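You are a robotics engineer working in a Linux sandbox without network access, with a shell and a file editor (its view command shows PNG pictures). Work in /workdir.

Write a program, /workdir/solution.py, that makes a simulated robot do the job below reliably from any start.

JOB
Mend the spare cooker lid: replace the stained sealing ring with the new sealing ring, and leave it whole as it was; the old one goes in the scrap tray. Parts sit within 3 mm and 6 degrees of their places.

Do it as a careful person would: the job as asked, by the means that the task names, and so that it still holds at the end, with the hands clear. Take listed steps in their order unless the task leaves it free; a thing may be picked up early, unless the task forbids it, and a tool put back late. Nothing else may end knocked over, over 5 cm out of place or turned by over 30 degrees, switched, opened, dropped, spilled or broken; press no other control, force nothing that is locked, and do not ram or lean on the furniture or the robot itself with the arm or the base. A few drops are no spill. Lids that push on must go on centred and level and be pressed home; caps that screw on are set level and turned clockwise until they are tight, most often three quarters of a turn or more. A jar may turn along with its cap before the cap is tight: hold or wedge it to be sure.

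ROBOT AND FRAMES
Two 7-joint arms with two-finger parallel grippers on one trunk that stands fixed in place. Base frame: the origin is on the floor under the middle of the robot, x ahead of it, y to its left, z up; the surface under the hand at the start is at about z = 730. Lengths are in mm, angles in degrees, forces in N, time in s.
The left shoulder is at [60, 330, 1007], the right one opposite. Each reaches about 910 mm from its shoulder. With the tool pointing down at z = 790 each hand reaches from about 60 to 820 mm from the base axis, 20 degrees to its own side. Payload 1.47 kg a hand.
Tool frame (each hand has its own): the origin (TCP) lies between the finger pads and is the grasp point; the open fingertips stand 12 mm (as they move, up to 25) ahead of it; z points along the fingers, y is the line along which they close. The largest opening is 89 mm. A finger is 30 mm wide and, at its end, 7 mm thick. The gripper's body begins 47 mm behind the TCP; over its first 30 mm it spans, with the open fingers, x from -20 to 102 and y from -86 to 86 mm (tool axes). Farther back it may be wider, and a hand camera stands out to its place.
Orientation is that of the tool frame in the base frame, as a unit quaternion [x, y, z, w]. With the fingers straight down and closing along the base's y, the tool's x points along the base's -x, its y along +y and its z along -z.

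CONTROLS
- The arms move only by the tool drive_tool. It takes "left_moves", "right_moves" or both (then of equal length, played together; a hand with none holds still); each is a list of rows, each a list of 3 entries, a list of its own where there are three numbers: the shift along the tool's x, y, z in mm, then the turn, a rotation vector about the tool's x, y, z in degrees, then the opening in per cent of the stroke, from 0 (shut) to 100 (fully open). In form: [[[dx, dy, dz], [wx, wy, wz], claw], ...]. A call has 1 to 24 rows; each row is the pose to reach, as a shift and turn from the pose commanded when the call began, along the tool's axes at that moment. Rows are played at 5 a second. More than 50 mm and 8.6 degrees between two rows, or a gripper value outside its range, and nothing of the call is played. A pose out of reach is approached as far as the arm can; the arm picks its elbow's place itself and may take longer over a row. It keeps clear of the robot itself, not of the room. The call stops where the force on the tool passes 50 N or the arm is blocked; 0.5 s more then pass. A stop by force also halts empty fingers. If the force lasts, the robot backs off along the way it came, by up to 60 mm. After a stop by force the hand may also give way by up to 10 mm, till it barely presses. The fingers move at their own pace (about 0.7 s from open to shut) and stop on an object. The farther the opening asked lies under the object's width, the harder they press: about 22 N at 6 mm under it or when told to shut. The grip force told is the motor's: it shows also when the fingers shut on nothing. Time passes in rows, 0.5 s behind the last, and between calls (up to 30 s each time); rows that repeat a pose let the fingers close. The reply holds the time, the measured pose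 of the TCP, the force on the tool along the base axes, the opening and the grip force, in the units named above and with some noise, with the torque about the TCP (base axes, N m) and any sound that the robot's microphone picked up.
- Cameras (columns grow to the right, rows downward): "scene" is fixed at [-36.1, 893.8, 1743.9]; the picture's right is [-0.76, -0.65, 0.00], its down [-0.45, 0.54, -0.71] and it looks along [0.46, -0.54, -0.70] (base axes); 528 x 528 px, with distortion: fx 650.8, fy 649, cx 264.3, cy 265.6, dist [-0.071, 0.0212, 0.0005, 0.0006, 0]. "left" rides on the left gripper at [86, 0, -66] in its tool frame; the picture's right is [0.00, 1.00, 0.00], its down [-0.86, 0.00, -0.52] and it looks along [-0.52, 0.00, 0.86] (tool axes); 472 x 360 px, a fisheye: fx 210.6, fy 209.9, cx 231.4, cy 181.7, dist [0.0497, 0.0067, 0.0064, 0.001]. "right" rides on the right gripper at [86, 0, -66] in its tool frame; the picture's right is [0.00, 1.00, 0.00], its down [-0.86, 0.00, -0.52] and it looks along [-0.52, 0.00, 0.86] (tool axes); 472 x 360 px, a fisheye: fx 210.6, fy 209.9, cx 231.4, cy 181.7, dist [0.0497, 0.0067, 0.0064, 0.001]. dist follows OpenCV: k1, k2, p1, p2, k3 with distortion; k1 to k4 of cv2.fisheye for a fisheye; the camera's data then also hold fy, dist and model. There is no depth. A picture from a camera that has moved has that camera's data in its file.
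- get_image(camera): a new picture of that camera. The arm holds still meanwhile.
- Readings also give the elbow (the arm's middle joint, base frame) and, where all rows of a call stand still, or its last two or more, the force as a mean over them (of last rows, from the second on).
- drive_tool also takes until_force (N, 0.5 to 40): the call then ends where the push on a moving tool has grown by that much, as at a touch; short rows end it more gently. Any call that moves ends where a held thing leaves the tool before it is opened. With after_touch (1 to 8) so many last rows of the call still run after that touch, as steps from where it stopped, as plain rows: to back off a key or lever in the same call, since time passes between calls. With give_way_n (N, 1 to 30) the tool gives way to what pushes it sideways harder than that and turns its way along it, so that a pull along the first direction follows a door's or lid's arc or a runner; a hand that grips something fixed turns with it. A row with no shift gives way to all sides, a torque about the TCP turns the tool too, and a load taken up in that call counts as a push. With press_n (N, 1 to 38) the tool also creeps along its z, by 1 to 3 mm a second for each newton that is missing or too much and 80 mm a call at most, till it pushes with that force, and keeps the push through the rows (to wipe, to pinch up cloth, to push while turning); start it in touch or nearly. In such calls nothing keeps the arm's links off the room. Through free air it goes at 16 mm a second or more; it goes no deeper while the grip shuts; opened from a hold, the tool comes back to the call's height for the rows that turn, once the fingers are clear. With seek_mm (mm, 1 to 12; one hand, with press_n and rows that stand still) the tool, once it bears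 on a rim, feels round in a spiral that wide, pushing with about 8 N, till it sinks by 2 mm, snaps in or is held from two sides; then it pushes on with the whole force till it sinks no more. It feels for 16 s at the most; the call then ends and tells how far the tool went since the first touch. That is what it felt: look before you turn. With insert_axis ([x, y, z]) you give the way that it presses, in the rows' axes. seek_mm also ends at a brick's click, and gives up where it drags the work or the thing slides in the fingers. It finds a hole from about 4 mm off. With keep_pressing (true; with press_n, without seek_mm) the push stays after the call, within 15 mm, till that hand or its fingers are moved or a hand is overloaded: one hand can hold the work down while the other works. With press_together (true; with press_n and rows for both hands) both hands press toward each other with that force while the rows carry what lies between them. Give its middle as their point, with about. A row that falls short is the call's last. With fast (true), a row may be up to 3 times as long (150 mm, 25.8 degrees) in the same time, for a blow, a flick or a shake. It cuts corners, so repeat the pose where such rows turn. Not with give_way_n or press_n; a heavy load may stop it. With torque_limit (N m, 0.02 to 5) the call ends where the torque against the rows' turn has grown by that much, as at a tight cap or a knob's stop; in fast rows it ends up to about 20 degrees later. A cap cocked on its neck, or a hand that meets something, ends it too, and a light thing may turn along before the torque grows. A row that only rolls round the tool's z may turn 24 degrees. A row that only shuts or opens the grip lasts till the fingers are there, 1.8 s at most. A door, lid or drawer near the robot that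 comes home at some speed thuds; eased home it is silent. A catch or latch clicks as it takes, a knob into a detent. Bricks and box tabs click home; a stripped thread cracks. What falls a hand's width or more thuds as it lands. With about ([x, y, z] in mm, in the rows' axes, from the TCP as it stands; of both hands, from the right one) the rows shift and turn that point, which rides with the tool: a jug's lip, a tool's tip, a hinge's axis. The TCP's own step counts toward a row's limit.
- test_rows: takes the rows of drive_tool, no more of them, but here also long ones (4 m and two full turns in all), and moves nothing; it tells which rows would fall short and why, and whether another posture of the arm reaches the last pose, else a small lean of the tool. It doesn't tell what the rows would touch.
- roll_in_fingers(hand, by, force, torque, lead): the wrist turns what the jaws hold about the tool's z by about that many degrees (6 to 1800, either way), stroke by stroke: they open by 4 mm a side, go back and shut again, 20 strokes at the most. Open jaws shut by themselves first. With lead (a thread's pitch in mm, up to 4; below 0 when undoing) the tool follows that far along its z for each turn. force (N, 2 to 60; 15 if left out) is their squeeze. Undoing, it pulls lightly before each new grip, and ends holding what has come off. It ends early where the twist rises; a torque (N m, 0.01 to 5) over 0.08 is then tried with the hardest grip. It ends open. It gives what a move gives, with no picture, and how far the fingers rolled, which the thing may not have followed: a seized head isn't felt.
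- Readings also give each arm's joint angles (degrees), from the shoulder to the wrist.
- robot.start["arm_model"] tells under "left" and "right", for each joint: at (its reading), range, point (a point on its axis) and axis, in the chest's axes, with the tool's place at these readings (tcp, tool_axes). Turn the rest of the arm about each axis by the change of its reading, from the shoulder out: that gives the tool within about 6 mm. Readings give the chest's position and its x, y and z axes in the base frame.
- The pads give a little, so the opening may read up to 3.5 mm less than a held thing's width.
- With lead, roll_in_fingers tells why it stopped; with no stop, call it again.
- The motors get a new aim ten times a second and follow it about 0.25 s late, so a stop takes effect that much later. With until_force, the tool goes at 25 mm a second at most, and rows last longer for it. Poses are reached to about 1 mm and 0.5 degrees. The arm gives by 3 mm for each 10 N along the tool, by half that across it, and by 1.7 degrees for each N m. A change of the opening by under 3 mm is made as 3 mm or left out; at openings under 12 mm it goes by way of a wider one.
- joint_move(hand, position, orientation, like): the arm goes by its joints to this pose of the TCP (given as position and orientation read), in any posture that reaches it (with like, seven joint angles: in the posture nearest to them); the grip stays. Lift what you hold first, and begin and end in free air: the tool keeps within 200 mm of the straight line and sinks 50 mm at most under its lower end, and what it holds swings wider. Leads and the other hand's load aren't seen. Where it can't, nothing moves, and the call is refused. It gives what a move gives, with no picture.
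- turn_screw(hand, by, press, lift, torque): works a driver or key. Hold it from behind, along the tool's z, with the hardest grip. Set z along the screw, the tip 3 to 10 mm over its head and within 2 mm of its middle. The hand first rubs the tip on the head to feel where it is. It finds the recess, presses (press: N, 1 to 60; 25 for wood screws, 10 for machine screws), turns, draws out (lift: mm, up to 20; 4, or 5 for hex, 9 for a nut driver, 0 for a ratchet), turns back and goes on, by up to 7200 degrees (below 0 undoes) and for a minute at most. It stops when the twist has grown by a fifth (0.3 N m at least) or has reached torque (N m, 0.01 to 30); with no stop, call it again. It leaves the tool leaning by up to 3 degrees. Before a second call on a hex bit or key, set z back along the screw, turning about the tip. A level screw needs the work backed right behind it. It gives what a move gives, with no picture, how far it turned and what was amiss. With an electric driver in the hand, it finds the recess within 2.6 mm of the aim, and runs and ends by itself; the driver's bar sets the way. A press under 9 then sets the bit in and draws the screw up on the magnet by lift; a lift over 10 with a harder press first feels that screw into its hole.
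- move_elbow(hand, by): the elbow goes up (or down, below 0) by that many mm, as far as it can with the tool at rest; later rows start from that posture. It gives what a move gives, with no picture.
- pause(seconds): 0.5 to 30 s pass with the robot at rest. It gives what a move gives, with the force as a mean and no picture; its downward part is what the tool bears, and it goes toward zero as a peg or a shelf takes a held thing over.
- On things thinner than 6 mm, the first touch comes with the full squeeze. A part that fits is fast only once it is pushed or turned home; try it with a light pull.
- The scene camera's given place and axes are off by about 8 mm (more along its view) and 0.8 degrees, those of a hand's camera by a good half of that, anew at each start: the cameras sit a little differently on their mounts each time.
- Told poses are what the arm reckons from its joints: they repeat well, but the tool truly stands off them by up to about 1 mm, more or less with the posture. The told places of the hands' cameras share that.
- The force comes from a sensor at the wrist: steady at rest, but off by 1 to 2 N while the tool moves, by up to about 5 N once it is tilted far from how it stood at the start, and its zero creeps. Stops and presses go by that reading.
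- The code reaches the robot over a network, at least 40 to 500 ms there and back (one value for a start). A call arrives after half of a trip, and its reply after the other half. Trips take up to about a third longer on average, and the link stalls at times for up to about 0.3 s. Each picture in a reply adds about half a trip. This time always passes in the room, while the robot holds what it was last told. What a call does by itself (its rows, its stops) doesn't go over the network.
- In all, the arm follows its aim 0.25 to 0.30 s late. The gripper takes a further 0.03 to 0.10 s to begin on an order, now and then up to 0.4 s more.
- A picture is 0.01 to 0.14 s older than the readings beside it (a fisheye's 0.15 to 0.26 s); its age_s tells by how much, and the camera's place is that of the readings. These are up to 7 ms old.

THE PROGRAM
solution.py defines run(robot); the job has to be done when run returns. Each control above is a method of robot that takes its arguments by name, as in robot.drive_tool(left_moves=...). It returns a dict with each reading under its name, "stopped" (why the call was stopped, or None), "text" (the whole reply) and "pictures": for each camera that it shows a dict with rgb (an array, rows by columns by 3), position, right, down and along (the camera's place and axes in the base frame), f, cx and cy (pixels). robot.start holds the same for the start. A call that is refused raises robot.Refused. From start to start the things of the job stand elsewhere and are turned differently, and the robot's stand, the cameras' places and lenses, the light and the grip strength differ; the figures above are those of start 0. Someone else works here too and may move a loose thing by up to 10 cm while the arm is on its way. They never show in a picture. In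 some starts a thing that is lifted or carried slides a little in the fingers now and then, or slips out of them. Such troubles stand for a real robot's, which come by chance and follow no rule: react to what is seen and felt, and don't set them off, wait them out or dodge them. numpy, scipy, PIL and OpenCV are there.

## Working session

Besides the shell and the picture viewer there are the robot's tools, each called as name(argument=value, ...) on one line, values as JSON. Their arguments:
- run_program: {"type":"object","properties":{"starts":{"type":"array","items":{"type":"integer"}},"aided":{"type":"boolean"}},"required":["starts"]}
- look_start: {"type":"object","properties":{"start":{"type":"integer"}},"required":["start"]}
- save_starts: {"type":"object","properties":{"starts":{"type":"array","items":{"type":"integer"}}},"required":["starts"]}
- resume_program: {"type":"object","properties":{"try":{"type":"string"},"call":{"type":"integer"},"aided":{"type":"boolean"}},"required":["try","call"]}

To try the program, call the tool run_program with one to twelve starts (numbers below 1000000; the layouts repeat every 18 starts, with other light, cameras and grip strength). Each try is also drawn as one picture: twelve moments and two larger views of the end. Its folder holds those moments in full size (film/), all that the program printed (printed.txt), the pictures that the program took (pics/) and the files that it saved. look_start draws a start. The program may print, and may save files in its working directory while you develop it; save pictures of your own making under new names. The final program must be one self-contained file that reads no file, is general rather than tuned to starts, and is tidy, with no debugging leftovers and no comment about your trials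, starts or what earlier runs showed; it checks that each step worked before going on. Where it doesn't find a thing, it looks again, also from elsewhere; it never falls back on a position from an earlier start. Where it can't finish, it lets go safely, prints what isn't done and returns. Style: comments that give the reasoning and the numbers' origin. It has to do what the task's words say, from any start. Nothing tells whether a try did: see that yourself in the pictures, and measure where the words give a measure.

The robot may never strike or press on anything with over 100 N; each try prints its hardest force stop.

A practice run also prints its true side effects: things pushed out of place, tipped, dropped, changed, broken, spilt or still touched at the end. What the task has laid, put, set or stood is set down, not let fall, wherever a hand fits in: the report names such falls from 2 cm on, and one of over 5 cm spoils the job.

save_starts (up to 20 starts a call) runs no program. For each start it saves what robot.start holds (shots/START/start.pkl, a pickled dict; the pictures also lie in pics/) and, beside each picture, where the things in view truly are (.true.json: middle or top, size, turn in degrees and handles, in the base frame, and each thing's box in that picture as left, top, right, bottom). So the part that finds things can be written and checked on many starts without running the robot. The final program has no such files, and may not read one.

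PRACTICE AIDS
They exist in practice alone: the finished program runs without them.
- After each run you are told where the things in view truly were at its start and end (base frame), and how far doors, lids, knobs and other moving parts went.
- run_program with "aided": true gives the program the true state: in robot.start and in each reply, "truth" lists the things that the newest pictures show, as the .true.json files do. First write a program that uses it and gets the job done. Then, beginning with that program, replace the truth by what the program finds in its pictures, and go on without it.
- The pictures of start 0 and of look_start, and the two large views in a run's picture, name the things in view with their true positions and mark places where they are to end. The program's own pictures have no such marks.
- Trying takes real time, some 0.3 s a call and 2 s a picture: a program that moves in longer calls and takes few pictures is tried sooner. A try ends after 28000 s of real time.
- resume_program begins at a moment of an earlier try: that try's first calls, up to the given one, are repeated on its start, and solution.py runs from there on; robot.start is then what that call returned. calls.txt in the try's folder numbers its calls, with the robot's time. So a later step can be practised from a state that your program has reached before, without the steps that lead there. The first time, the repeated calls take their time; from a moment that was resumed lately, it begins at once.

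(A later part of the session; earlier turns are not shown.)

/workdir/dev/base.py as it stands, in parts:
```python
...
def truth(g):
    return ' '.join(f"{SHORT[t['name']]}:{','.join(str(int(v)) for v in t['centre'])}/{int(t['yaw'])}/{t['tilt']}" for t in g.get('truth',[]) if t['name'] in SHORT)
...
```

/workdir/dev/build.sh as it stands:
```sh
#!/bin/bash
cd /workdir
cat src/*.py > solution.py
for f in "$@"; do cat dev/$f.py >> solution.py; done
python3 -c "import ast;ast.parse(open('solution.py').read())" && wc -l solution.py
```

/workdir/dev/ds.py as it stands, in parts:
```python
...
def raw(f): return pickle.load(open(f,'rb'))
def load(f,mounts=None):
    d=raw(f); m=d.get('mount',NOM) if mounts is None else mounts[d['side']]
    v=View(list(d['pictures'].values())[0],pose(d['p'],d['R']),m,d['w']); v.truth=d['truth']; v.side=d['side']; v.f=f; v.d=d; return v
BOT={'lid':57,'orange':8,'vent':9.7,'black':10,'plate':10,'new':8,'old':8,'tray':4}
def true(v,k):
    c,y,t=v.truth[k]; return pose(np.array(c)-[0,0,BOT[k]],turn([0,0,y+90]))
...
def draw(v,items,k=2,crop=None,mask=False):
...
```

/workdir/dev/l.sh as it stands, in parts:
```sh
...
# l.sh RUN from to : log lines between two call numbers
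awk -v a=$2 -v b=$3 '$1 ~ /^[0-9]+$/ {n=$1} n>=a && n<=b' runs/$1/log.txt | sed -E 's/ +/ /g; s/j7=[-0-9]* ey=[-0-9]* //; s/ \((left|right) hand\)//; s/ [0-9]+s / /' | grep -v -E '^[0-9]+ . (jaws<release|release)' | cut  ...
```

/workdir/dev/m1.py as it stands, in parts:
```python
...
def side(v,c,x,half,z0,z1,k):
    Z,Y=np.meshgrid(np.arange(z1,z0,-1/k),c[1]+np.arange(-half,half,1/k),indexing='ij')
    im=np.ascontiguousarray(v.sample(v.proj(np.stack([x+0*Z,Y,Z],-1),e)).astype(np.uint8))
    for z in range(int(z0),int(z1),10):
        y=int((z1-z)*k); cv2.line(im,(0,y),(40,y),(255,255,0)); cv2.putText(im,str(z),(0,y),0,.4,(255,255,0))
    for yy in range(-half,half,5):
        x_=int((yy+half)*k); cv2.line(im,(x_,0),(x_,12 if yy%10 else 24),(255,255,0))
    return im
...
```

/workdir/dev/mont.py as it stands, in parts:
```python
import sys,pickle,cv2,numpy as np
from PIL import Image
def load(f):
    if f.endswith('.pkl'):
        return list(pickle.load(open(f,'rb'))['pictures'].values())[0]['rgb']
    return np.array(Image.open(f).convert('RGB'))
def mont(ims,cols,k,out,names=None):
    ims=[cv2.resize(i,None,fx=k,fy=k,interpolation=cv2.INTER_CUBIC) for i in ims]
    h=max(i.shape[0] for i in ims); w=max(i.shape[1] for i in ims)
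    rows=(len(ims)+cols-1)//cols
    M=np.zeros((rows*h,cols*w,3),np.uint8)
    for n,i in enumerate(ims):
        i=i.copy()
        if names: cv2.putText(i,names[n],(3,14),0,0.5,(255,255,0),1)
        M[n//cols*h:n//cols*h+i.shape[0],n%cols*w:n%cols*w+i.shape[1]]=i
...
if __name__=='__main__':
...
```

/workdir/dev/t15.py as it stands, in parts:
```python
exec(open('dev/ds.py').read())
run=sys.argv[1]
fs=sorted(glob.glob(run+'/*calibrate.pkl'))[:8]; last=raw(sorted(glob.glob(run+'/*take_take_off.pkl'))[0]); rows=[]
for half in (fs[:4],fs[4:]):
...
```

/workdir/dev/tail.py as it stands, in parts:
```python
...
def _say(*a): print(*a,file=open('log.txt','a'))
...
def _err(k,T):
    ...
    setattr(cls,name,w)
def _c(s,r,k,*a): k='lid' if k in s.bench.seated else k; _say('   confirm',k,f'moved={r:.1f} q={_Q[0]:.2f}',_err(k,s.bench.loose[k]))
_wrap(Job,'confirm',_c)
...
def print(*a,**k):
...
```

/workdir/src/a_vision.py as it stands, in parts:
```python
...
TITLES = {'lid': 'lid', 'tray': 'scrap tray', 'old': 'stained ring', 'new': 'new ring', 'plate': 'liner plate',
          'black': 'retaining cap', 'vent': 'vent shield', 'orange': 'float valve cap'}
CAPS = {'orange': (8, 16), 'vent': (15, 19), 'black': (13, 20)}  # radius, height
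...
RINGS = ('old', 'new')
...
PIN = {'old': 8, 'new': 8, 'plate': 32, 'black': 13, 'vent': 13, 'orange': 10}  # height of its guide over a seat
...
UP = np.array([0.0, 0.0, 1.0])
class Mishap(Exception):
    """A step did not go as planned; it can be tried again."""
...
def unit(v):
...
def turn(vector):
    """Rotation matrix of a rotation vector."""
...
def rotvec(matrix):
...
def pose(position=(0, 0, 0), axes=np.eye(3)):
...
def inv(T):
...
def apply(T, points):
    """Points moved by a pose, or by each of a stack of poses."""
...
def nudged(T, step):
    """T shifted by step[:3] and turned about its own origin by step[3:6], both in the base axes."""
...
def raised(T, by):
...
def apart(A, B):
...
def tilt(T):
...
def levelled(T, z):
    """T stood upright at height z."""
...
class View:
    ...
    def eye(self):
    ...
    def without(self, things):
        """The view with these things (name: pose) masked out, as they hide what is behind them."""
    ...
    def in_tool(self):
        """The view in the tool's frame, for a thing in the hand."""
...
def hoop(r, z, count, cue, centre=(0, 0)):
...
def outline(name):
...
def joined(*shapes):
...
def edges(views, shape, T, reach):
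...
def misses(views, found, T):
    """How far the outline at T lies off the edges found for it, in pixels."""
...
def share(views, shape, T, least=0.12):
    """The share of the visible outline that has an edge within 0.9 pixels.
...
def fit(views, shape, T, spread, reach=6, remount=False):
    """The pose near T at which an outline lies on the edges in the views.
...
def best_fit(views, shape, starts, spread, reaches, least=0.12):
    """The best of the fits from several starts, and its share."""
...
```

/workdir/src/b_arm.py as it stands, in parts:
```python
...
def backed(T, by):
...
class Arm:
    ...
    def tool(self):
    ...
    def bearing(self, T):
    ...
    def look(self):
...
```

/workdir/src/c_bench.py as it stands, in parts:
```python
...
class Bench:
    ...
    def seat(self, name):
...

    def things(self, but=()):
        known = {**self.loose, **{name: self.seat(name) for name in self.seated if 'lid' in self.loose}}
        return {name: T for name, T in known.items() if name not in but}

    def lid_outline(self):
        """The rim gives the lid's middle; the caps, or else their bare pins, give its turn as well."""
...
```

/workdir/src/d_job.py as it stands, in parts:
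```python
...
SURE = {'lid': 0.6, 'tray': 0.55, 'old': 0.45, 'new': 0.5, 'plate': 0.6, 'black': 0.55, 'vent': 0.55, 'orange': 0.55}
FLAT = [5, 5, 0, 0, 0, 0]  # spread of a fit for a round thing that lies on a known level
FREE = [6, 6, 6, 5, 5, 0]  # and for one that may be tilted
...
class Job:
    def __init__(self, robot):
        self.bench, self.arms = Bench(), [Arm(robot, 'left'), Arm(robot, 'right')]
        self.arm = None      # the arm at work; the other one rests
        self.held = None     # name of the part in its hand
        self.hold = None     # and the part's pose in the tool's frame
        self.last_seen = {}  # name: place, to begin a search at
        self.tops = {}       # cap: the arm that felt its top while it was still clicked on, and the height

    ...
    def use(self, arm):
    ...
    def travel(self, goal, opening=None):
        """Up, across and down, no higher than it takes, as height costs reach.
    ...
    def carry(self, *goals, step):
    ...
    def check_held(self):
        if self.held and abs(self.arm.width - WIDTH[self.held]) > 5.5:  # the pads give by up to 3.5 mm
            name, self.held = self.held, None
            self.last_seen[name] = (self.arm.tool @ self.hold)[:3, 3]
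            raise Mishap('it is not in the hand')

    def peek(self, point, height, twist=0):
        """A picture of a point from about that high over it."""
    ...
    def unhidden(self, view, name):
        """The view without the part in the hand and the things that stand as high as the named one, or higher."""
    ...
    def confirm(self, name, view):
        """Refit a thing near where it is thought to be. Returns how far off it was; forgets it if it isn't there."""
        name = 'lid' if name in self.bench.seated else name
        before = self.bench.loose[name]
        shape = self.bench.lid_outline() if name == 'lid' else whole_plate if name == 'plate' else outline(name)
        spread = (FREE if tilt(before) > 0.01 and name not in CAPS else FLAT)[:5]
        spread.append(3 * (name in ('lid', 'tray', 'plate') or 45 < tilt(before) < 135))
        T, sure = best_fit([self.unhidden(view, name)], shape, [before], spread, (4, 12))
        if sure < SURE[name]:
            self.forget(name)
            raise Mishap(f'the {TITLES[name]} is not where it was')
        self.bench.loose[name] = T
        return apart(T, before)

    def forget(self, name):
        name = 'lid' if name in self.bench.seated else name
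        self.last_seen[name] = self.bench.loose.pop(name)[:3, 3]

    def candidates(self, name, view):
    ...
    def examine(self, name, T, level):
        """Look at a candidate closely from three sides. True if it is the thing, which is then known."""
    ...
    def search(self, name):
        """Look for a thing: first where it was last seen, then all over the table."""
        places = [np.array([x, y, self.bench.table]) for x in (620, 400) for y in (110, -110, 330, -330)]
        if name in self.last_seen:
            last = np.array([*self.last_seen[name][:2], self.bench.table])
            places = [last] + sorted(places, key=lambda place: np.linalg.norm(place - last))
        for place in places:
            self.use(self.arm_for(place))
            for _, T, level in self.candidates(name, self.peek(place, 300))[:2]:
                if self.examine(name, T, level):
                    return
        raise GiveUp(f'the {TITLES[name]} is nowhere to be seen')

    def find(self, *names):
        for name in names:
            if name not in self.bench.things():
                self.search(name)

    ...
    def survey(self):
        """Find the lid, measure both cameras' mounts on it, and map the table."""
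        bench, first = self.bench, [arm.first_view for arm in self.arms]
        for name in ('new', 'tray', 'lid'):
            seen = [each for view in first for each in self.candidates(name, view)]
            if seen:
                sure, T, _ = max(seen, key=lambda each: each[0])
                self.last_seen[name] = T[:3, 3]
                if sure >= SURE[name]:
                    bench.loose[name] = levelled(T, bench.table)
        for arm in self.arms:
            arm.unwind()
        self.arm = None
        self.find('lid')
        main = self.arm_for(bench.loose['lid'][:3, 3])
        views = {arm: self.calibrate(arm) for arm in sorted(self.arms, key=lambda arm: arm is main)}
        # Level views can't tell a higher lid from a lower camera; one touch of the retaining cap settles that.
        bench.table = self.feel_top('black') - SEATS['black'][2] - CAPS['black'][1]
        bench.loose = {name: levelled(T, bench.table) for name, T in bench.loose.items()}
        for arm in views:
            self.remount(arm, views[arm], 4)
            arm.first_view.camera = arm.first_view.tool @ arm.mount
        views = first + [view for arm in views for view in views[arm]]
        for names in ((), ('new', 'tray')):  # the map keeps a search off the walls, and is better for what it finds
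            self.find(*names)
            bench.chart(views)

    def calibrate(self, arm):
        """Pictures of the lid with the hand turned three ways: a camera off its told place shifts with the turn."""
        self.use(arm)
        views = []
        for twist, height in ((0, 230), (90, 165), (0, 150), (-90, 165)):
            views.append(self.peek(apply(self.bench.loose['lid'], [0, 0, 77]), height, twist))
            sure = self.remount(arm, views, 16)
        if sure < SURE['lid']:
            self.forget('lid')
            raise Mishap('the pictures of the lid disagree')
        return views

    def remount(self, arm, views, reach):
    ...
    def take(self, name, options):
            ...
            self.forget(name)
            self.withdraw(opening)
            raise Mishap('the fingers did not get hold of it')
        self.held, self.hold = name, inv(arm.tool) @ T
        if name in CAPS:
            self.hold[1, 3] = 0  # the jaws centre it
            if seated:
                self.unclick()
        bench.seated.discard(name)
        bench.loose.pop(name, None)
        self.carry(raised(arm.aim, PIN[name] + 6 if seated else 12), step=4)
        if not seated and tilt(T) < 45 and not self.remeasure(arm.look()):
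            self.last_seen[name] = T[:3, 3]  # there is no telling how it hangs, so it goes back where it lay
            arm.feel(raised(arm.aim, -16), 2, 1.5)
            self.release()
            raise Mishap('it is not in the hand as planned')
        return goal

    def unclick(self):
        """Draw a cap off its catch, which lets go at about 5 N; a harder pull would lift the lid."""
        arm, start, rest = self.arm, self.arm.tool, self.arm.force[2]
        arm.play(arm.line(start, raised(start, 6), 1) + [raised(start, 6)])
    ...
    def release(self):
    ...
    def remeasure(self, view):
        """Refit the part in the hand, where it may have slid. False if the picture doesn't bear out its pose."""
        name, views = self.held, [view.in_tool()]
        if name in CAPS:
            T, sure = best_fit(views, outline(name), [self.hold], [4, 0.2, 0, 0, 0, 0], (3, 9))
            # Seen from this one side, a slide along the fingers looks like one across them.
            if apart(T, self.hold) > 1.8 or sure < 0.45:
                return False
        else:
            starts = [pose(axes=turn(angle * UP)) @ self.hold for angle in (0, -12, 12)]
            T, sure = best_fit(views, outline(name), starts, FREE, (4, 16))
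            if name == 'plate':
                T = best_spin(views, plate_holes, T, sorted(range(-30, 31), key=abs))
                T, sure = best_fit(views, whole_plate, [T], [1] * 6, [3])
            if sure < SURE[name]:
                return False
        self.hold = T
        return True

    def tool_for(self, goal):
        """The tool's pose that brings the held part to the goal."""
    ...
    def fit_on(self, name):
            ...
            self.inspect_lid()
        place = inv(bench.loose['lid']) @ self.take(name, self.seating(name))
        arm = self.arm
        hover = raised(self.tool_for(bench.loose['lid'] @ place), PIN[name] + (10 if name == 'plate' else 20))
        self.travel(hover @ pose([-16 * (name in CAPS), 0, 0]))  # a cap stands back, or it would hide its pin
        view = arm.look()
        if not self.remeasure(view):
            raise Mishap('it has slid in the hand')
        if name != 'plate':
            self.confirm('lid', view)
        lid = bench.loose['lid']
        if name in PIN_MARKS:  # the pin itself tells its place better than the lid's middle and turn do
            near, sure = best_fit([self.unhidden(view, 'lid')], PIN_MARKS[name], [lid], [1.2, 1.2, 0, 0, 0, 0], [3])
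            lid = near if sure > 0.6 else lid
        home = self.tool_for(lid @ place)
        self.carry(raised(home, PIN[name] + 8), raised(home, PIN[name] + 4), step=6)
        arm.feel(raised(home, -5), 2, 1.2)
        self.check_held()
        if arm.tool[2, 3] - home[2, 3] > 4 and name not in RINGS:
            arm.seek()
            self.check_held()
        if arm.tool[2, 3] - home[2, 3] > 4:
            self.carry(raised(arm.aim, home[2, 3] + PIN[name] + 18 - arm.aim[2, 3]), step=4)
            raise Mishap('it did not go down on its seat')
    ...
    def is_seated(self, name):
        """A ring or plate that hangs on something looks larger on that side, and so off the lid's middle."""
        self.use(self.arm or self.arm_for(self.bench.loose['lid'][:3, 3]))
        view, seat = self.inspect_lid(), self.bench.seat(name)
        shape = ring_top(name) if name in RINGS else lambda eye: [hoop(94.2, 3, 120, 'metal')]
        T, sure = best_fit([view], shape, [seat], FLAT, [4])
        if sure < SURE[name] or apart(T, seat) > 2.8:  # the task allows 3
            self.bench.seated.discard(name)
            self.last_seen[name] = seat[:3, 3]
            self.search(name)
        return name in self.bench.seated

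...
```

View /workdir/v/a.png

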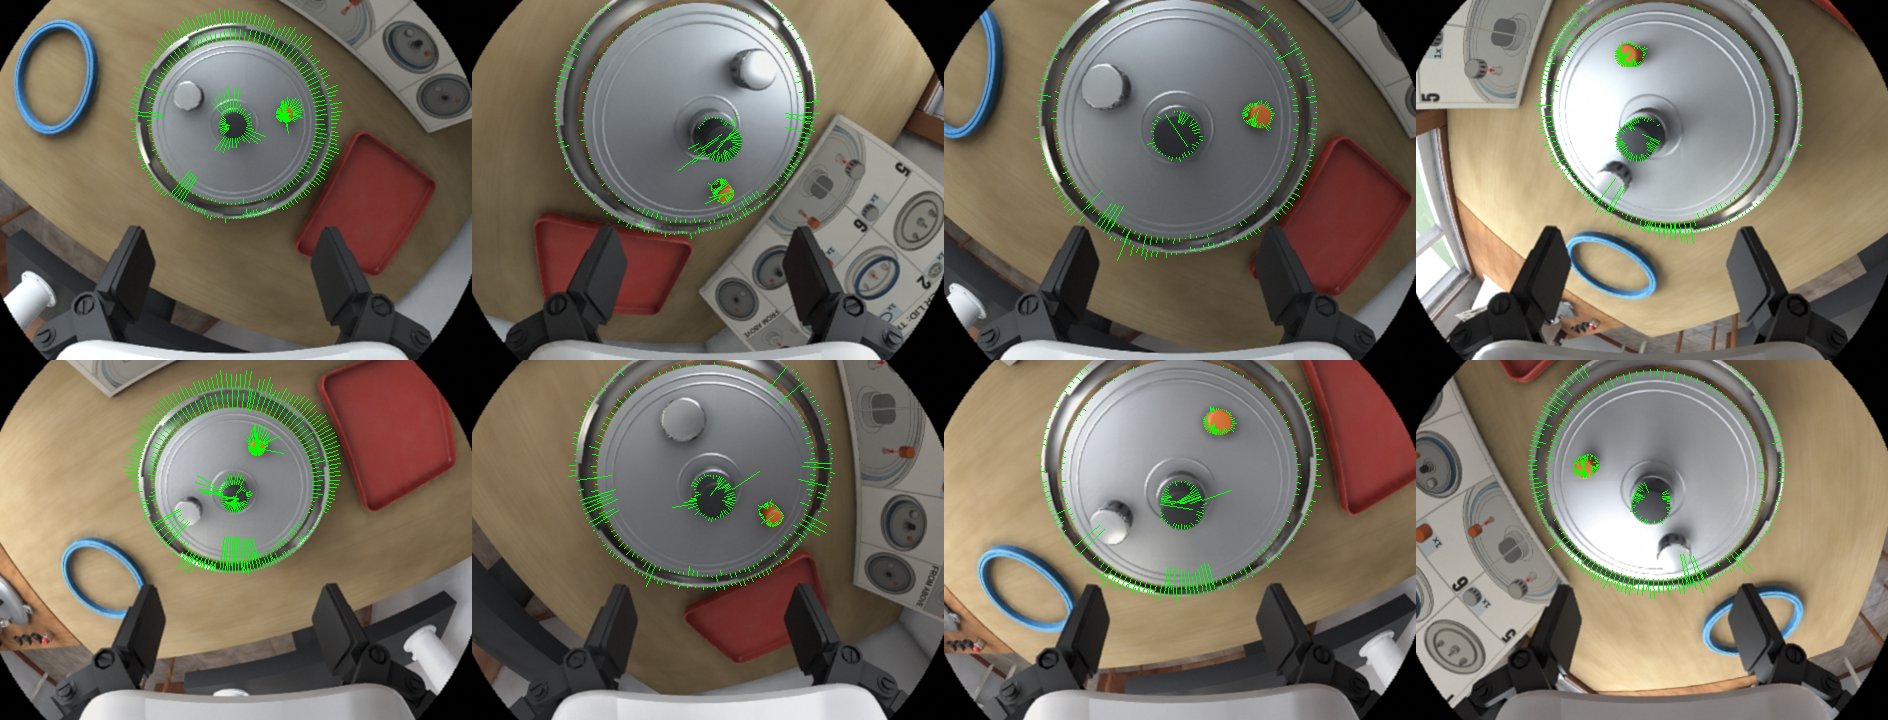

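```bash
cd /workdir; ls shots | tr '\n' ' '; python3 - <<'E'
import json,glob,collections
S=collections.defaultdict(lambda:collections.defaultdict(set))
for f in glob.glob('shots/*/pics/*.true.json'):
    d=json.load(open(f)); d=d if isinstance(d,list) else d.get('things',d)
    for t in d:
        S[t['name']][str(t.get('size'))].add(f.split('/')[1])
for k,v in S.items(): print(k,{a:len(b) for a,b in v.items()})
E
python3 - <<'E'
import pickle,glob
for r in sorted(glob.glob('/workdir/runs/019_*')):
    fs=sorted(glob.glob(r+'/*calibrate.pkl'))
    for f in (fs[0],fs[4]):
        d=pickle.load(open(f,'rb')); p=list(d['pictures'].values())[0]; print(r[-8:],d['side'][0],p['f'],p['fy'],p['cx'],p['cy'],p['dist'])
E
```

```text
0 1 10 11 12 13 14 15 16 17 2 3 4 5 6 7 8 9 new sealing ring {'[200.0, 200.0, 16.0]': 18}
liner plate {'[188.0, 188.0, 19.0]': 18}
liner retaining cap {'[26.0, 26.0, 20.0]': 18}
vent shield {'[30.0, 30.0, 19.0]': 18}
float valve cap {'[16.0, 16.0, 16.0]': 18}
stained sealing ring {'[200.0, 200.0, 16.0]': 18}
scrap {'[224.0, 224.0]': 18}
spare cooker lid {'[240.0, 240.0, 98.0]': 18}
scrap tray {'[230.0, 230.0, 20.0]': 14}
leaflet {'[420.0, 193.0, 265.0]': 1}
_start15 r 210.6 209.9 231.4 181.7 [0.0497 0.0067 0.0064 0.001 ]
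_start15 l 210.6 209.9 231.4 181.7 [0.0497 0.0067 0.0064 0.001 ]
9_start2 l 210.6 209.9 231.4 181.7 [0.0497 0.0067 0.0064 0.001 ]
9_start2 r 210.6 209.9 231.4 181.7 [0.0497 0.0067 0.0064 0.001 ]
9_start3 r 210.6 209.9 231.4 181.7 [0.0497 0.0067 0.0064 0.001 ]
9_start3 l 210.6 209.9 231.4 181.7 [0.0497 0.0067 0.0064 0.001 ]
9_start4 l 210.6 209.9 231.4 181.7 [0.0497 0.0067 0.0064 0.001 ]
9_start4 r 210.6 209.9 231.4 181.7 [0.0497 0.0067 0.0064 0.001 ]
9_start5 l 210.6 209.9 231.4 181.7 [0.0497 0.0067 0.0064 0.001 ]
9_start5 r 210.6 209.9 231.4 181.7 [0.0497 0.0067 0.0064 0.001 ]
9_start6 l 210.6 209.9 231.4 181.7 [0.0497 0.0067 0.0064 0.001 ]
9_start6 r 210.6 209.9 231.4 181.7 [0.0497 0.0067 0.0064 0.001 ]
9_start7 l 210.6 209.9 231.4 181.7 [0.0497 0.0067 0.0064 0.001 ]
9_start7 r 210.6 209.9 231.4 181.7 [0.0497 0.0067 0.0064 0.001 ]
9_start8 l 210.6 209.9 231.4 181.7 [0.0497 0.0067 0.0064 0.001 ]
9_start8 r 210.6 209.9 231.4 181.7 [0.0497 0.0067 0.0064 0.001 ]
```

```bash
cd /workdir; cat > dev/t16.py <<'E'
exec(open('dev/ds.py').read())
from scipy.optimize import least_squares
def setcam(v,m,x):
    v.lens0=getattr(v,'lens0',v.lens); k=1+x[6]/100
    v.lens=dict(v.lens0,f=v.lens0['f']*k,fy=v.lens0['fy']*k,cx=v.lens0['cx']+x[7],cy=v.lens0['cy']+x[8],dist=np.array(v.lens0['dist'])+[x[9]/100,0,0,0]); v.camera=v.tool@m@nudged(pose(),x[:6])
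def cal(vs,sh,T,m,pri):
    spread=np.array([8,8,0,0,0,4,4,4,4,.6,.6,.6,*pri],float); free=np.flatnonzero(spread); x=np.zeros(len(spread))
    def state(x):
        for v in vs: setcam(v,m,x[6:])
        return nudged(T,x)
    for reach in (6,4,3,2,1.5,1.5,1.5):
        found = edges(vs, sh, state(x), reach); trust = np.concatenate([f[3] for f in found]); miss = misses(vs, found, state(x))
        slopes = np.stack([misses(vs, found, state(x + 0.01 * np.eye(len(x))[i])) - miss for i in free], 1) * 100
        step = np.zeros(len(free))
        for scale in (1.0, 0.7, 0.5, 0.4):
            weight = trust / (1 + ((miss + slopes @ step) / (scale * reach)) ** 2) ** 2
            step = -np.linalg.solve(slopes.T @ (slopes * weight[:, None]) + np.diag(spread[free] ** -2), slopes.T @ (weight * miss) + x[free] / spread[free] ** 2)
        x[free] += step
    return state(x),x[6:]
tot={}
for run in sorted(glob.glob(sys.argv[1])):
  fs=sorted(glob.glob(run+'/*calibrate.pkl'))[:8]; last=raw(sorted(glob.glob(run+'/*take_take_off.pkl'))[0])
  rest=[load(f) for f in sorted(glob.glob(run+'/*.pkl')) if any(s in f for s in ('take_take_off','take_scrap','fit_on_put','inspect'))]
  for half in (fs[:4],fs[4:]):
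    vs=[load(f) for f in half]; b=Bench(); lid=vs[-1].d['things']['lid']; lid=levelled(lid,last['table']); m=vs[-1].d['mount']
    sh=joined(b.lid_outline(), lambda eye: [hoop(94.2, 77, 120, 'metal')])
    print(run[5:],vs[0].side[0],end=' ')
    for name,pri in (('none',(0,0,0,0)),('zoom',(1,0,0,0)),('z+c',(1,2,2,0)),('all',(1,2,2,1))):
        T,x=cal(vs,sh,lid,m,pri); q=share(vs,sh,T); qs=[]; dz=[]; er=[]
        for v in rest:
            if v.side!=vs[0].side or 'lid' not in v.d['things'] or v.d['held']=='plate': continue
            setcam(v,m,x); b2=Bench(); b2.seated=v.d['seated']; k=v.d['held']; vv=v.without({k:v.tool@v.d['hold']} if k else {})
            F,s=best_fit([vv],b2.lid_outline(),[v.d['things']['lid']],[5,5,0,0,0,3],(4,)); qs.append(s)
            dz.append(fit([vv],b2.lid_outline(),F,[5,5,3,0,0,3],4)[2,3]-F[2,3]); er.append(np.linalg.norm((F[:3,3]-true(v,'lid')[:3,3])[:2]))
        tot.setdefault(name,[]).extend(zip(qs,dz,er))
        print(f"| {q:.2f} {x[6:][np.flatnonzero(pri)].round(1)} "+(f"q{np.mean(qs):.2f} min{np.min(qs):.2f} dz{np.mean(dz):.1f}" if qs else ''),end=' ')
    print()
for k,v in tot.items(): v=np.array(v); print(k,v[:,0].mean().round(3),np.percentile(v[:,0],5).round(2),np.sqrt((v[:,1]**2).mean()).round(2),np.sqrt((v[:,2]**2).mean()).round(2))
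E
python3 dev/t16.py 'runs/01[89]_*'
```

```text
018_start1 l | 0.95 [] q0.88 min0.77 dz-0.2 | 0.95 [-0.2] q0.88 min0.77 dz-0.2 | 0.95 [-0.2 -0.3 -0.1] q0.87 min0.75 dz-0.2 | 0.95 [-0.2 -0.3  0.2 -0.2] q0.87 min0.73 dz-0.2 
018_start1 r | 0.92 [] q0.89 min0.69 dz0.0 | 0.92 [0.8] q0.90 min0.74 dz-0.1 | 0.93 [ 0.8  0.  -1.6] q0.90 min0.69 dz-0.2 | 0.93 [ 0.7 -0.  -0.8 -0.7] q0.89 min0.64 dz-0.1 Traceback (most recent call last):
  File "/workdir/dev/t16.py", line 22, in <module>
    fs=sorted(glob.glob(run+'/*calibrate.pkl'))[:8]; last=raw(sorted(glob.glob(run+'/*take_take_off.pkl'))[0])
                                                              ~~~~~~~~~~~~~~~~~~~~~~~~~~~~~~~~~~~~~~~~~~~~^^^
IndexError: list index out of range
```

```bash
cd /workdir; python3 dev/t16.py 'runs/019_*'
```

```text
019_start15 r | 0.87 [] q0.58 min0.53 dz2.2 | 0.92 [1.6] q0.62 min0.52 dz1.5 | 0.92 [ 1.6  1.1 -1.8] q0.65 min0.53 dz1.4 | 0.93 [ 1.6  1.1 -0.9 -1.2] q0.57 min0.53 dz2.5 
019_start15 l | 0.79 [] q0.84 min0.60 dz-0.1 | 0.86 [1.7] q0.83 min0.64 dz-0.3 | 0.86 [ 1.7 -0.4 -2.1] q0.83 min0.62 dz-0.3 | 0.86 [ 1.7 -0.3 -1.5 -1.1] q0.84 min0.69 dz-0.2 
019_start2 l | 0.90 [] q0.86 min0.84 dz-0.1 | 0.90 [0.2] q0.87 min0.85 dz-0.1 | 0.90 [ 0.2 -0.8 -0.6] q0.88 min0.87 dz-0.1 | 0.91 [ 0.2 -0.8 -0.4 -0.3] q0.87 min0.85 dz-0.1 
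019_start2 r | 0.92 [] q0.91 min0.80 dz0.1 | 0.92 [0.3] q0.92 min0.82 dz0.0 | 0.92 [ 0.3  0.3 -0.6] q0.92 min0.81 dz0.0 | 0.92 [ 0.3  0.3 -0.2 -0.3] q0.91 min0.77 dz0.1 
019_start3 r | 0.88 [] q0.74 min0.74 dz0.4 | 0.88 [0.9] q0.76 min0.76 dz0.1 | 0.88 [ 0.9  0.4 -1.2] q0.77 min0.77 dz0.2 | 0.89 [ 0.8  0.4 -0.7 -0.6] q0.75 min0.75 dz0.7 
019_start3 l | 0.92 [] q0.88 min0.76 dz-0.1 | 0.92 [-0.2] q0.89 min0.75 dz-0.1 | 0.93 [-0.2 -0.8 -0.1] q0.90 min0.84 dz-0.1 | 0.93 [-0.2 -0.8 -0.   0. ] q0.89 min0.85 dz-0.1 
019_start4 l | 0.92 [] q0.90 min0.80 dz-0.0 | 0.93 [-0.5] q0.92 min0.88 dz0.0 | 0.93 [-0.5  0.1 -0.2] q0.92 min0.88 dz0.0 | 0.93 [-0.5  0.1  0.1 -0.3] q0.91 min0.87 dz0.1 
019_start4 r | 0.90 [] q0.89 min0.84 dz0.0 | 0.91 [-0.1] q0.88 min0.83 dz0.0 | 0.91 [-0.   0.1 -0.3] q0.88 min0.84 dz-0.0 | 0.91 [-0.   0.1 -0.  -0.3] q0.88 min0.81 dz0.1 
019_start5 l | 0.92 [] q0.83 min0.74 dz-0.3 | 0.92 [0.4] q0.83 min0.73 dz-0.4 | 0.92 [ 0.4 -0.7 -1. ] q0.84 min0.76 dz-0.4 | 0.92 [ 0.4 -0.6 -0.6 -0.5] q0.88 min0.84 dz0.1 
019_start5 r | 0.92 [] q0.93 min0.88 dz0.1 | 0.92 [-0.7] q0.91 min0.81 dz0.2 | 0.92 [-0.8  0.1  0.7] q0.91 min0.83 dz0.2 | 0.92 [-0.8  0.1  0.5  0.1] q0.91 min0.82 dz0.2 
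019_start6 l | 0.95 [] q0.90 min0.75 dz0.0 | 0.95 [0.4] q0.90 min0.77 dz0.0 | 0.95 [ 0.4  0.3 -1.3] q0.90 min0.77 dz0.0 | 0.95 [ 0.4  0.3 -0.7 -0.5] q0.90 min0.77 dz0.1 
019_start6 r | 0.92 [] q0.91 min0.82 dz0.0 | 0.92 [0.3] q0.91 min0.81 dz0.0 | 0.92 [ 0.3  0.2 -0.6] q0.91 min0.81 dz-0.0 | 0.92 [ 0.3  0.2 -0.3 -0.3] q0.91 min0.81 dz0.0 
019_start7 l | 0.90 [] q0.89 min0.84 dz0.0 | 0.90 [-0.3] q0.89 min0.83 dz0.0 | 0.90 [-0.3 -0.1  0.1] q0.89 min0.82 dz0.0 | 0.90 [-0.3 -0.   0.2 -0.1] q0.88 min0.82 dz0.1 
019_start7 r | 0.89 [] q0.83 min0.70 dz0.4 | 0.88 [0.6] q0.85 min0.73 dz0.3 | 0.88 [ 0.6 -0.2 -0.8] q0.85 min0.74 dz0.2 | 0.89 [ 0.6 -0.2 -0.5 -0.4] q0.82 min0.67 dz0.4 
019_start8 l | 0.91 [] q0.79 min0.62 dz-0.3 | 0.92 [-0.3] q0.79 min0.66 dz-0.3 | 0.92 [-0.3 -0.9 -0.8] q0.80 min0.68 dz-0.3 | 0.92 [-0.3 -0.9 -0.6 -0.2] q0.81 min0.68 dz-0.3 
019_start8 r | 0.89 [] q0.68 min0.00 dz-0.2 | 0.89 [0.6] q0.69 min0.00 dz-0.2 | 0.89 [ 0.5 -0.3 -0.4] q0.68 min0.00 dz-0.2 | 0.89 [ 0.6 -0.2 -0.3 -0.2] q0.69 min0.00 dz-0.2 
none 0.844 0.57 0.68 1.06
zoom 0.846 0.63 0.56 1.06
z+c 0.85 0.61 0.55 1.04
all 0.847 0.59 0.71 1.08
```

```bash
cd /workdir; cat > dev/t17.py <<'E'
exec(open('dev/ds.py').read())
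bad=[]; Q={}
for f in sorted(glob.glob(sys.argv[1]+'/*.pkl')):
    d=raw(f); k=d.get('held')
    if k not in ('old','new','plate'): continue
    v=load(f); vs=[v.in_tool()]; h=d['hold']; grip=np.array([0,0,22.])
    starts=[h]+[pose(grip,turn(a*ax))@pose(-grip)@h for ax in np.eye(3) for a in (-12,12)]
    t=time.process_time(); T,q=best_fit(vs,outline(k),starts,[6,6,6,8,8,0],(4,16)); t=time.process_time()-t
    W=v.tool@T; e=apply(W,[0,0,BOT[k]])-v.truth[k][0]; Q.setdefault(k,[]).append(q)
    if q<.6 or np.abs(e).max()>2 or v.truth[k][2]>1:
        print(f[5:32],k,f'q={q:.2f}',e.round(1),f'tilt {tilt(W):.1f}/{v.truth[k][2]}',rotvec(T[:3,:3]@h[:3,:3].T).round(0),f'{t:.1f}s')
        if q<.5: bad.append(draw(v,[(outline(k),W)],1))
for k in Q: print(k,len(Q[k]),np.percentile(Q[k],[0,5,25,50]).round(2))
if bad: cv2.imwrite('v/a.png',np.hstack(bad[:4])[...,::-1])
E
python3 dev/t17.py 'runs/01[789]_*'
```

```text
017_start1/185_set_down_tak plate q=1.00 [ 0.3 -0.   2.3] tilt 0.2/0 [0. 0. 0.] 0.2s
017_start1/240_put_on.pkl plate q=1.00 [-0.5 -0.6  2.7] tilt 0.1/0 [ 0.  0. -0.] 0.3s
018_start1/084_set_down_tak plate q=1.00 [ 1.1 -0.4  1.1] tilt 2.2/2 [-0.  2.  0.] 0.2s
018_start1/099_set_down_scr old q=0.75 [ 2.  -0.1  0.1] tilt 0.5/0 [-0.  0. -0.] 0.3s
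018_start1/118_take_fit_on. new q=0.66 [ 2.4 -0.5  1.1] tilt 0.7/0 [-1.  0. -0.] 0.3s
018_start1/121_fit_on_put_o new q=0.72 [ 1.6 -0.5 -0.1] tilt 3.0/3 [3. 0. 0.] 0.2s
019_start15/168_set_down_sc old q=0.56 [ 0.9  1.  -4.3] tilt 2.5/4 [-2.  1.  0.] 0.2s
019_start3/101_set_down_scr old q=0.60 [ 0.6  1.1 -1.3] tilt 0.8/0 [-0.  1. -0.] 0.3s
019_start3/118_take_fit_on. new q=0.85 [-2.1  0.8 -0.6] tilt 0.2/0 [0. 0. 0.] 0.3s
019_start3/121_fit_on_put_o new q=0.74 [-2.5  0.9 -0.4] tilt 0.4/0 [-0.  0. -0.] 0.3s
019_start5/098_set_down_scr old q=0.69 [-1.6 -0.5 -0.5] tilt 9.6/9 [ -0. -10.   0.] 0.3s
019_start6/099_set_down_scr old q=0.65 [-1.3 -0.7 -0.8] tilt 10.9/11 [ 6. -9.  1.] 0.4s
019_start8/099_set_down_scr old q=0.52 [-1.9  2.  -7.1] tilt 8.9/12 [-6. -6. -1.] 0.3s
019_start8/105_set_down_put old q=0.56 [-1.8 -0.8 -1.2] tilt 7.7/7 [-1. -8.  0.] 0.4s
019_start8/110_set_down_put old q=0.57 [-1.2 -0.9 -0.5] tilt 7.3/7 [ 3. -7. -0.] 0.3s
019_start8/135_take_scrap.p old q=0.57 [ 1.  -0.2 -0.3] tilt 0.9/0 [-1.  1. -0.] 0.3s
019_start8/157_take_fit_on. new q=0.66 [ 3.9 -1.7  0.5] tilt 0.4/0 [-0.  0.  0.] 0.3s
019_start8/160_fit_on_put_o new q=0.77 [ 3.9 -1.2  0.8] tilt 0.0/1 [ 0. -0. -0.] 0.3s
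plate 36 [0.89 0.9  0.93 1.  ]
old 16 [0.52 0.55 0.57 0.64]
new 25 [0.65 0.66 0.7  0.73]
```

```bash
cd /workdir; for r in runs/019_* runs/018_start1 runs/018_start19 runs/018_start7; do echo $r; grep -A6 -E 'jaws<take' $r/log.txt | grep -A6 -m1 -E 'w=1[23]\.' | grep -v -E 'pic|^--' | sed -E 's/ +/ /g; s/j7=[-0-9]* ey=[-0-9]* //' | cut -c1-150 | head -5; done
```

```text
runs/019_start15
164 324s r jaws<take p=640.7,16.1,823.7 f=-0.1,0.1,0.2 w=12.5 t=0 
165 326s r take<scrap p=640.6,15.8,837.3 f=-0.3,-0.1,-0.6 w=12.5 t=0 old:699,89,809/-90/0
166 332s r travel<set_down p=669.4,-283.5,823.0 f=-0.1,0.1,-0.1 w=12.5 t=0 old:716,-204,789/-82/4
167 333s r travel<set_down p=669.5,-283.6,804.1 f=-0.1,0.1,-0.6 w=12.5 t=0 old:716,-203,770/-82/4
 hold old False q=0.41 0.0,-93.6,35.5 err=0.6,0.5,7.0 dyaw=1.9 tilt=0.1/4
runs/019_start2
95 184s r jaws<take p=590.1,10.2,822.9 f=0.3,0.3,0.4 w=12.8 t=0 
96 186s r take<scrap p=590.4,9.7,837.0 f=-0.1,0.1,-0.7 w=12.8 t=0 old:650,-62,811/-90/0
97 192s r travel<set_down p=520.1,-263.0,802.8 f=0.1,0.1,-0.5 w=12.8 t=0 old:581,-334,776/-90/0
98 192s r travel<set_down p=520.4,-263.7,803.7 f=0.0,0.0,-0.7 w=12.8 t=0 old:582,-334,776/-89/0
 hold old True q=0.67 0.4,93.9,35.2 err=1.6,0.2,0.3 dyaw=0.4 tilt=0.5/0
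runs/019_start3
97 187s r jaws<take p=552.1,120.3,823.5 f=0.0,-0.1,0.5 w=13.1 t=0 
98 188s r take<scrap p=551.9,120.4,837.4 f=0.0,0.5,-0.8 w=13.1 t=0 old:599,40,810/-91/0
99 194s r travel<set_down p=597.4,-172.8,804.0 f=0.5,0.6,-1.0 w=13.1 t=0 old:660,-243,777/-79/0
100 195s r travel<set_down p=597.0,-173.0,803.8 f=-0.3,0.0,-1.2 w=13.1 t=0 old:660,-243,776/-79/0
 hold old True q=0.58 1.3,93.9,35.8 err=0.6,1.1,-1.3 dyaw=1.2 tilt=0.8/0
runs/019_start4
95 188s r jaws<take p=490.6,60.6,822.6 f=-0.2,-0.5,0.8 w=13.0 t=0 old:551,-11,796/-90/0
96 190s r take<scrap p=490.9,60.2,836.6 f=0.0,-0.2,-1.0 w=13.0 t=0 old:551,-11,810/-90/0
97 196s r travel<set_down p=493.3,-242.0,821.0 f=0.1,0.1,-0.7 w=13.0 t=0 old:522,-331,794/-112/0
98 197s r travel<set_down p=493.1,-242.1,802.6 f=0.0,-0.1,-0.9 w=13.0 t=0 old:521,-331,776/-112/0
 hold old True q=0.73 0.3,93.9,35.0 err=1.8,-0.2,-0.3 dyaw=0.4 tilt=0.7/0
runs/019_start5
94 198s r jaws<take p=488.1,-84.2,822.5 f=0.2,-0.7,0.6 w=12.7 t=0 old:548,-12,796/-90/0
95 200s r take<scrap p=489.2,-84.2,835.8 f=2.1,0.3,-2.0 w=12.7 t=0 old:548,-12,803/-89/4
96 205s r travel<set_down p=706.5,-390.5,878.4 f=-0.4,-0.9,-0.6 w=12.5 t=0 old:634,-332,849/-1/9 lid:551,-10,787/-90/0
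97 207s r travel<set_down p=705.6,-390.3,801.5 f=-0.4,-0.6,-0.9 w=12.5 t=0 old:633,-332,772/-1/9
 hold old True q=0.50 -12.3,-100.4,38.6 err=-9.7,1.2,-0.6 dyaw=11.4 tilt=8.9/9
runs/019_start6
95 178s r jaws<take p=537.4,12.1,822.6 f=1.5,0.5,0.2 w=12.9 t=0 old:597,-59,796/-90/0
96 180s r take<scrap p=538.6,11.8,836.2 f=4.5,0.6,-1.6 w=12.9 t=0 old:598,-60,804/-90/5
97 185s r travel<set_down p=591.2,-274.7,802.9 f=0.6,0.6,-0.7 w=12.9 t=1 old:656,-342,765/-85/11
98 186s r travel<set_down p=591.1,-274.9,804.3 f=0.3,0.5,-0.6 w=12.9 t=0 old:656,-341,766/-85/11
 hold old True q=0.56 -12.2,97.6,46.3 err=-0.1,-9.7,0.3 dyaw=-9.8 tilt=11.6/11
runs/019_start7
110 230s r jaws<take p=590.2,60.7,824.1 f=0.0,-0.1,0.3 w=12.8 t=0 old:650,-11,796/-90/0
111 231s r take<scrap p=590.5,61.6,837.9 f=-0.1,0.0,-0.6 w=12.8 t=0 old:651,-10,810/-90/0
112 237s r travel<set_down p=554.1,-211.2,803.7 f=-0.2,0.0,-0.2 w=12.8 t=0 old:618,-280,776/-87/0
 hold old True q=0.63 0.4,93.8,35.5 err=1.0,0.2,0.2 dyaw=0.7 tilt=0.3/0
 confirm tray moved=7.8 q=0.72 err=1.1,1.5,0.3 dyaw=-0.5 tilt=0.0/0
runs/019_start8
95 181s r jaws<take p=538.7,-133.4,822.5 f=0.0,-0.4,0.0 w=12.8 t=0 old:598,-61,796/-89/0
96 183s r take<scrap p=539.0,-133.1,836.2 f=1.5,0.2,-1.6 w=12.8 t=0 old:598,-61,804/-90/4 lid:599,-61,787/-90/0
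97 189s r travel<set_down p=553.9,-466.3,840.5 f=-0.3,-0.1,-1.1 w=13.1 t=0 old:576,-378,796/-65/14
98 190s r travel<set_down p=554.3,-466.7,803.1 f=0.1,0.0,-0.6 w=12.8 t=0 old:577,-377,762/-65/12
 hold old False q=0.31 -0.6,-94.0,34.8 err=4.1,0.6,14.9 dyaw=-1.9 tilt=0.1/12
runs/018_start1
95 191s r jaws<take p=628.0,-1.1,823.5 f=-0.2,0.3,0.9 w=12.7 t=0 old:701,-59,796/-88/0
96 192s r take<scrap p=628.5,-1.2,837.6 f=0.0,0.3,-0.7 w=12.7 t=0 old:702,-59,809/-88/0
97 198s r travel<set_down p=581.2,-278.8,803.9 f=-0.2,0.4,-0.4 w=12.7 t=0 old:644,-348,776/-97/0
98 199s r travel<set_down p=580.5,-278.6,803.6 f=0.1,0.1,-0.6 w=12.7 t=0 old:643,-347,776/-97/0
 hold old True q=0.75 2.2,94.0,35.9 err=2.0,-0.1,0.1 dyaw=-1.1 tilt=0.5/0
runs/018_start19
95 190s r jaws<take p=639.0,11.6,823.2 f=0.3,0.0,0.3 w=12.9 t=0 old:699,-61,796/-91/0
96 191s r take<scrap p=639.3,11.3,837.2 f=0.2,0.0,-0.5 w=12.9 t=0 old:699,-60,809/-91/0
97 197s r travel<set_down p=587.6,-272.6,803.3 f=-0.1,-0.2,-0.5 w=12.9 t=0 old:637,-352,776/-99/0
98 198s r travel<set_down p=587.9,-272.1,803.3 f=-0.1,-0.1,-0.6 w=12.9 t=0 
 hold old True q=0.73 -1.3,93.3,35.7 err=-0.5,0.2,-0.2 dyaw=1.2 tilt=0.5/0
runs/018_start7
```

```bash
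cd /workdir; cp -r src dev/src_v2; python3 - <<'E'
import re
def sub(path,a,b,n=1):
    s=open(path).read(); assert s.count(a)>=1,(path,a); assert n!=1 or s.count(a)==1,(a,s.count(a)); open(path,'w').write(s.replace(a,b))
D='src/d_job.py'
sub(D,'''        """Refit a thing near where it is thought to be. Returns how far off it was; forgets it if it isn't there."""
        name = 'lid' if name in self.bench.seated else name
        before = self.bench.loose[name]
        shape = self.bench.lid_outline() if name == 'lid' else whole_plate if name == 'plate' else outline(name)
        spread = (FREE if tilt(before) > 0.01 and name not in CAPS else FLAT)[:5]
        spread.append(3 * (name in ('lid', 'tray', 'plate') or 45 < tilt(before) < 135))
        T, sure = best_fit([self.unhidden(view, name)], shape, [before], spread, (4, 12))
        if sure < SURE[name]:
            self.forget(name)
            raise Mishap(f'the {TITLES[name]} is not where it was')
        self.bench.loose[name] = T
        return apart(T, before)

    def forget(self, name):
        name = 'lid' if name in self.bench.seated else name
        self.last_seen[name] = self.bench.loose.pop(name)[:3, 3]
''','''        """Refit a thing near where it is thought to be, and return the fit. What isn't there is forgotten."""
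        name = 'lid' if name in self.bench.seated else name
        before = self.bench.loose[name]
        shape = self.bench.lid_outline() if name == 'lid' else whole_plate if name == 'plate' else outline(name)
        level = tilt(before) < 0.01
        # The tool's told height is off by a millimetre or two with the posture; a big thing's size shows that.
        spread = FLAT[:5] if name in CAPS else [5, 5, 1, 0, 0] if level else FREE[:5]
        spread.append(3 * (name in ('lid', 'tray', 'plate') or 45 < tilt(before) < 135))
        T, sure = best_fit([self.unhidden(view, name)], shape, [before], spread, (4, 12))
        if sure < SURE[name] or (level and abs(T[2, 3] - before[2, 3]) > 5):
            self.forget(name)
            raise Mishap(f'the {TITLES[name]} is not where it was')
        self.bench.loose[name] = levelled(T, before[2, 3]) if level else T
        return T

    def forget(self, name):
        name = 'lid' if name in self.bench.seated else name
        self.lost[name] = self.bench.loose[name][:3, 3]
        if name != 'lid':  # till it is found again, the lid is still best avoided where it was
            del self.bench.loose[name]
''')
sub(D,'''        self.last_seen = {}  # name: place, to begin a search at
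''','''        self.lost = {}       # name: where it was last seen, of the things that have to be searched for
''')
sub(D,'''        if name in self.last_seen:
            last = np.array([*self.last_seen[name][:2], self.bench.table])''','''        if name in self.lost:
            last = np.array([*self.lost[name][:2], self.bench.table])''')
sub(D,'''                if self.examine(name, T, level):
                    return
''','''                if self.examine(name, T, level):
                    self.lost.pop(name, None)
                    return
''')
sub(D,'''            if name not in self.bench.things():
                self.search(name)''','''            if name in self.lost or name not in self.bench.things():
                self.search(name)''')
sub(D,'''                self.last_seen[name] = T[:3, 3]
                if sure >= SURE[name]:
                    bench.loose[name] = levelled(T, bench.table)
''','''                if sure >= SURE[name]:
                    bench.loose[name] = levelled(T, bench.table)
                else:
                    self.lost[name] = T[:3, 3]
''')
sub(D,'''            self.last_seen[name] = (self.arm.tool @ self.hold)[:3, 3]''','''            self.lost[name] = (self.arm.tool @ self.hold)[:3, 3]''')
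sub(D,'''            self.last_seen[name] = T[:3, 3]  # there is no telling''','''            self.lost[name] = T[:3, 3]  # there is no telling''')
sub(D,'''        self.last_seen[name] = T[:3, 3]
        self.release()
        if tilt(goal) < 1:  # a tipped cap has yet to be seen where it settles
            bench.loose[name] = levelled(T, goal[2, 3])
            self.confirm(name, arm.look())
''','''        self.release()
        if tilt(goal) < 1:
            bench.loose[name] = levelled(T, goal[2, 3])
            self.confirm(name, arm.look())
        else:  # a tipped cap has yet to be seen where it settles
            self.lost[name] = T[:3, 3]
''')
sub(D,'''            self.last_seen[name] = seat[:3, 3]
''','''            self.lost[name] = seat[:3, 3]
''')
sub(D,'''        """Pictures of the lid with the hand turned three ways: a camera off its told place shifts with the turn."""
        self.use(arm)
        views = []
        for twist, height in ((0, 230), (90, 165), (0, 150), (-90, 165)):
            views.append(self.peek(apply(self.bench.loose['lid'], [0, 0, 77]), height, twist))
''','''        """Pictures of the lid: turning the hand shows the camera's place, rising its slant, going aside its turn."""
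        self.use(arm)
        views, across = [], turn(arm.bearing(self.bench.loose['lid']) * UP) @ [0, 1, 0]
        for twist, height, aside in ((0, 220, 0), (90, 160, 0), (0, 145, 80), (0, 145, -80), (-90, 160, 0)):
            views.append(self.peek(apply(self.bench.loose['lid'], [0, 0, 77]) + aside * across, height, twist))
''')
sub(D,'''            self.use(arm)
            self.travel(backed(bench.things()[name] @ grip, 32 if name in CAPS else 45), opening)
            if self.confirm(name, arm.look()) < 4:
                break
        else:
            raise Mishap('it does not lie still')
        T, seated = bench.things()[name], name in bench.seated
''','''            self.use(arm)
            planned = bench.things()[name]
            self.travel(backed(planned @ grip, 32 if name in CAPS else 45), opening)
            self.confirm(name, arm.look())
            T, seated = bench.things()[name], name in bench.seated
            if apart(T, planned) < 4:
                break
        else:
            raise Mishap('it does not lie still')
''')
sub(D,'''        self.carry(raised(arm.aim, PIN[name] + 6 if seated else 12), step=4)
''','''        if seated and name in RINGS:
            # Lifted by one side, it jams where its far side rubs on the lid's wall, which leaves it 2 mm all round.
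            inward = unit((T - arm.aim)[:3, 3] * [1, 1, 0])
            self.carry(*(pose(a * inward + b * UP) @ arm.aim for a, b in ((1, 1), (1.5, 8), (5, 11), (5, 16))), step=2)
        else:
            self.carry(raised(arm.aim, PIN[name] + 6 if seated else 12), step=4)
''')
sub(D,'''            starts = [pose(axes=turn(angle * UP)) @ self.hold for angle in (0, -12, 12)]
''','''            pads = pose([0, 0, 22])  # it swivels between them
            starts = [pads @ pose(axes=turn(swivel)) @ inv(pads) @ self.hold
                      for swivel in ([0, 0, 0], *(12 * np.eye(3)), *(-12 * np.eye(3)))]
''')
sub(D,'''        if name != 'plate':
            self.confirm('lid', view)
        lid = bench.loose['lid']
''','''        lid = bench.loose['lid'] if name == 'plate' else self.confirm('lid', view)
''')
sub(D,'''        home = self.tool_for(lid @ place)
''','''        home = self.tool_for(levelled(lid, bench.table) @ place)
''')
T='dev/tail.py'
sub(T,'''_say('   confirm',k,f'moved={r:.1f} q={_Q[0]:.2f}',_err(k,s.bench.loose[k]))''','''_say('   confirm',k,f'q={_Q[0]:.2f}',_err(k,r))''')
E
grep -n last_seen src/*; dev/build.sh tail
```

```text
1503 solution.py
```

```bash
cd /workdir; cat > dev/sub.py <<'E'
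def sub(path,a,b):
    s=open(path).read(); assert s.count(a)==1,(path,a,s.count(a)); open(path,'w').write(s.replace(a,b))
A,B,C,D,T='src/a_vision.py','src/b_arm.py','src/c_bench.py','src/d_job.py','dev/tail.py'
E
python3 - <<'E'
exec(open('dev/sub.py').read())
sub(D,'''        name = 'lid' if name in self.bench.seated else name
        self.lost[name] = self.bench.loose[name][:3, 3]
        if name != 'lid':  # till it is found again, the lid is still best avoided where it was
            del self.bench.loose[name]
''','''        """Have a thing searched for; till then it is still avoided where it was."""
        for each in (name, 'lid') if name in self.bench.seated else (name,):
            self.lost[each] = self.bench.things()[each][:3, 3]
''')
sub(D,'''        places = [np.array([x, y, self.bench.table]) for x in (620, 400) for y in (110, -110, 330, -330)]
''','''        if name != 'lid':
            self.bench.remove(name)
        places = [np.array([x, y, self.bench.table]) for x in (620, 400) for y in (110, -110, 330, -330)]
''')
sub(D,'''        bench.seated.discard(name)
        bench.loose.pop(name, None)
''','''        bench.remove(name)
''')
sub(D,'''            self.forget('lid')
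            raise Mishap(f'the {TITLES[name]} is not there to be felt')''','''            self.forget(name)
            raise Mishap(f'the {TITLES[name]} is not there to be felt')''')
sub(D,'''            self.bench.seated.discard(name)
            self.lost[name] = seat[:3, 3]
            self.search(name)''','''            self.forget(name)
            self.find('lid', name)''')
sub(C,'''    def things(self, but=()):''','''    def remove(self, name):
        self.seated.discard(name)
        self.loose.pop(name, None)

    def things(self, but=()):''')
E
dev/build.sh tail
```

```text
1506 solution.py
```

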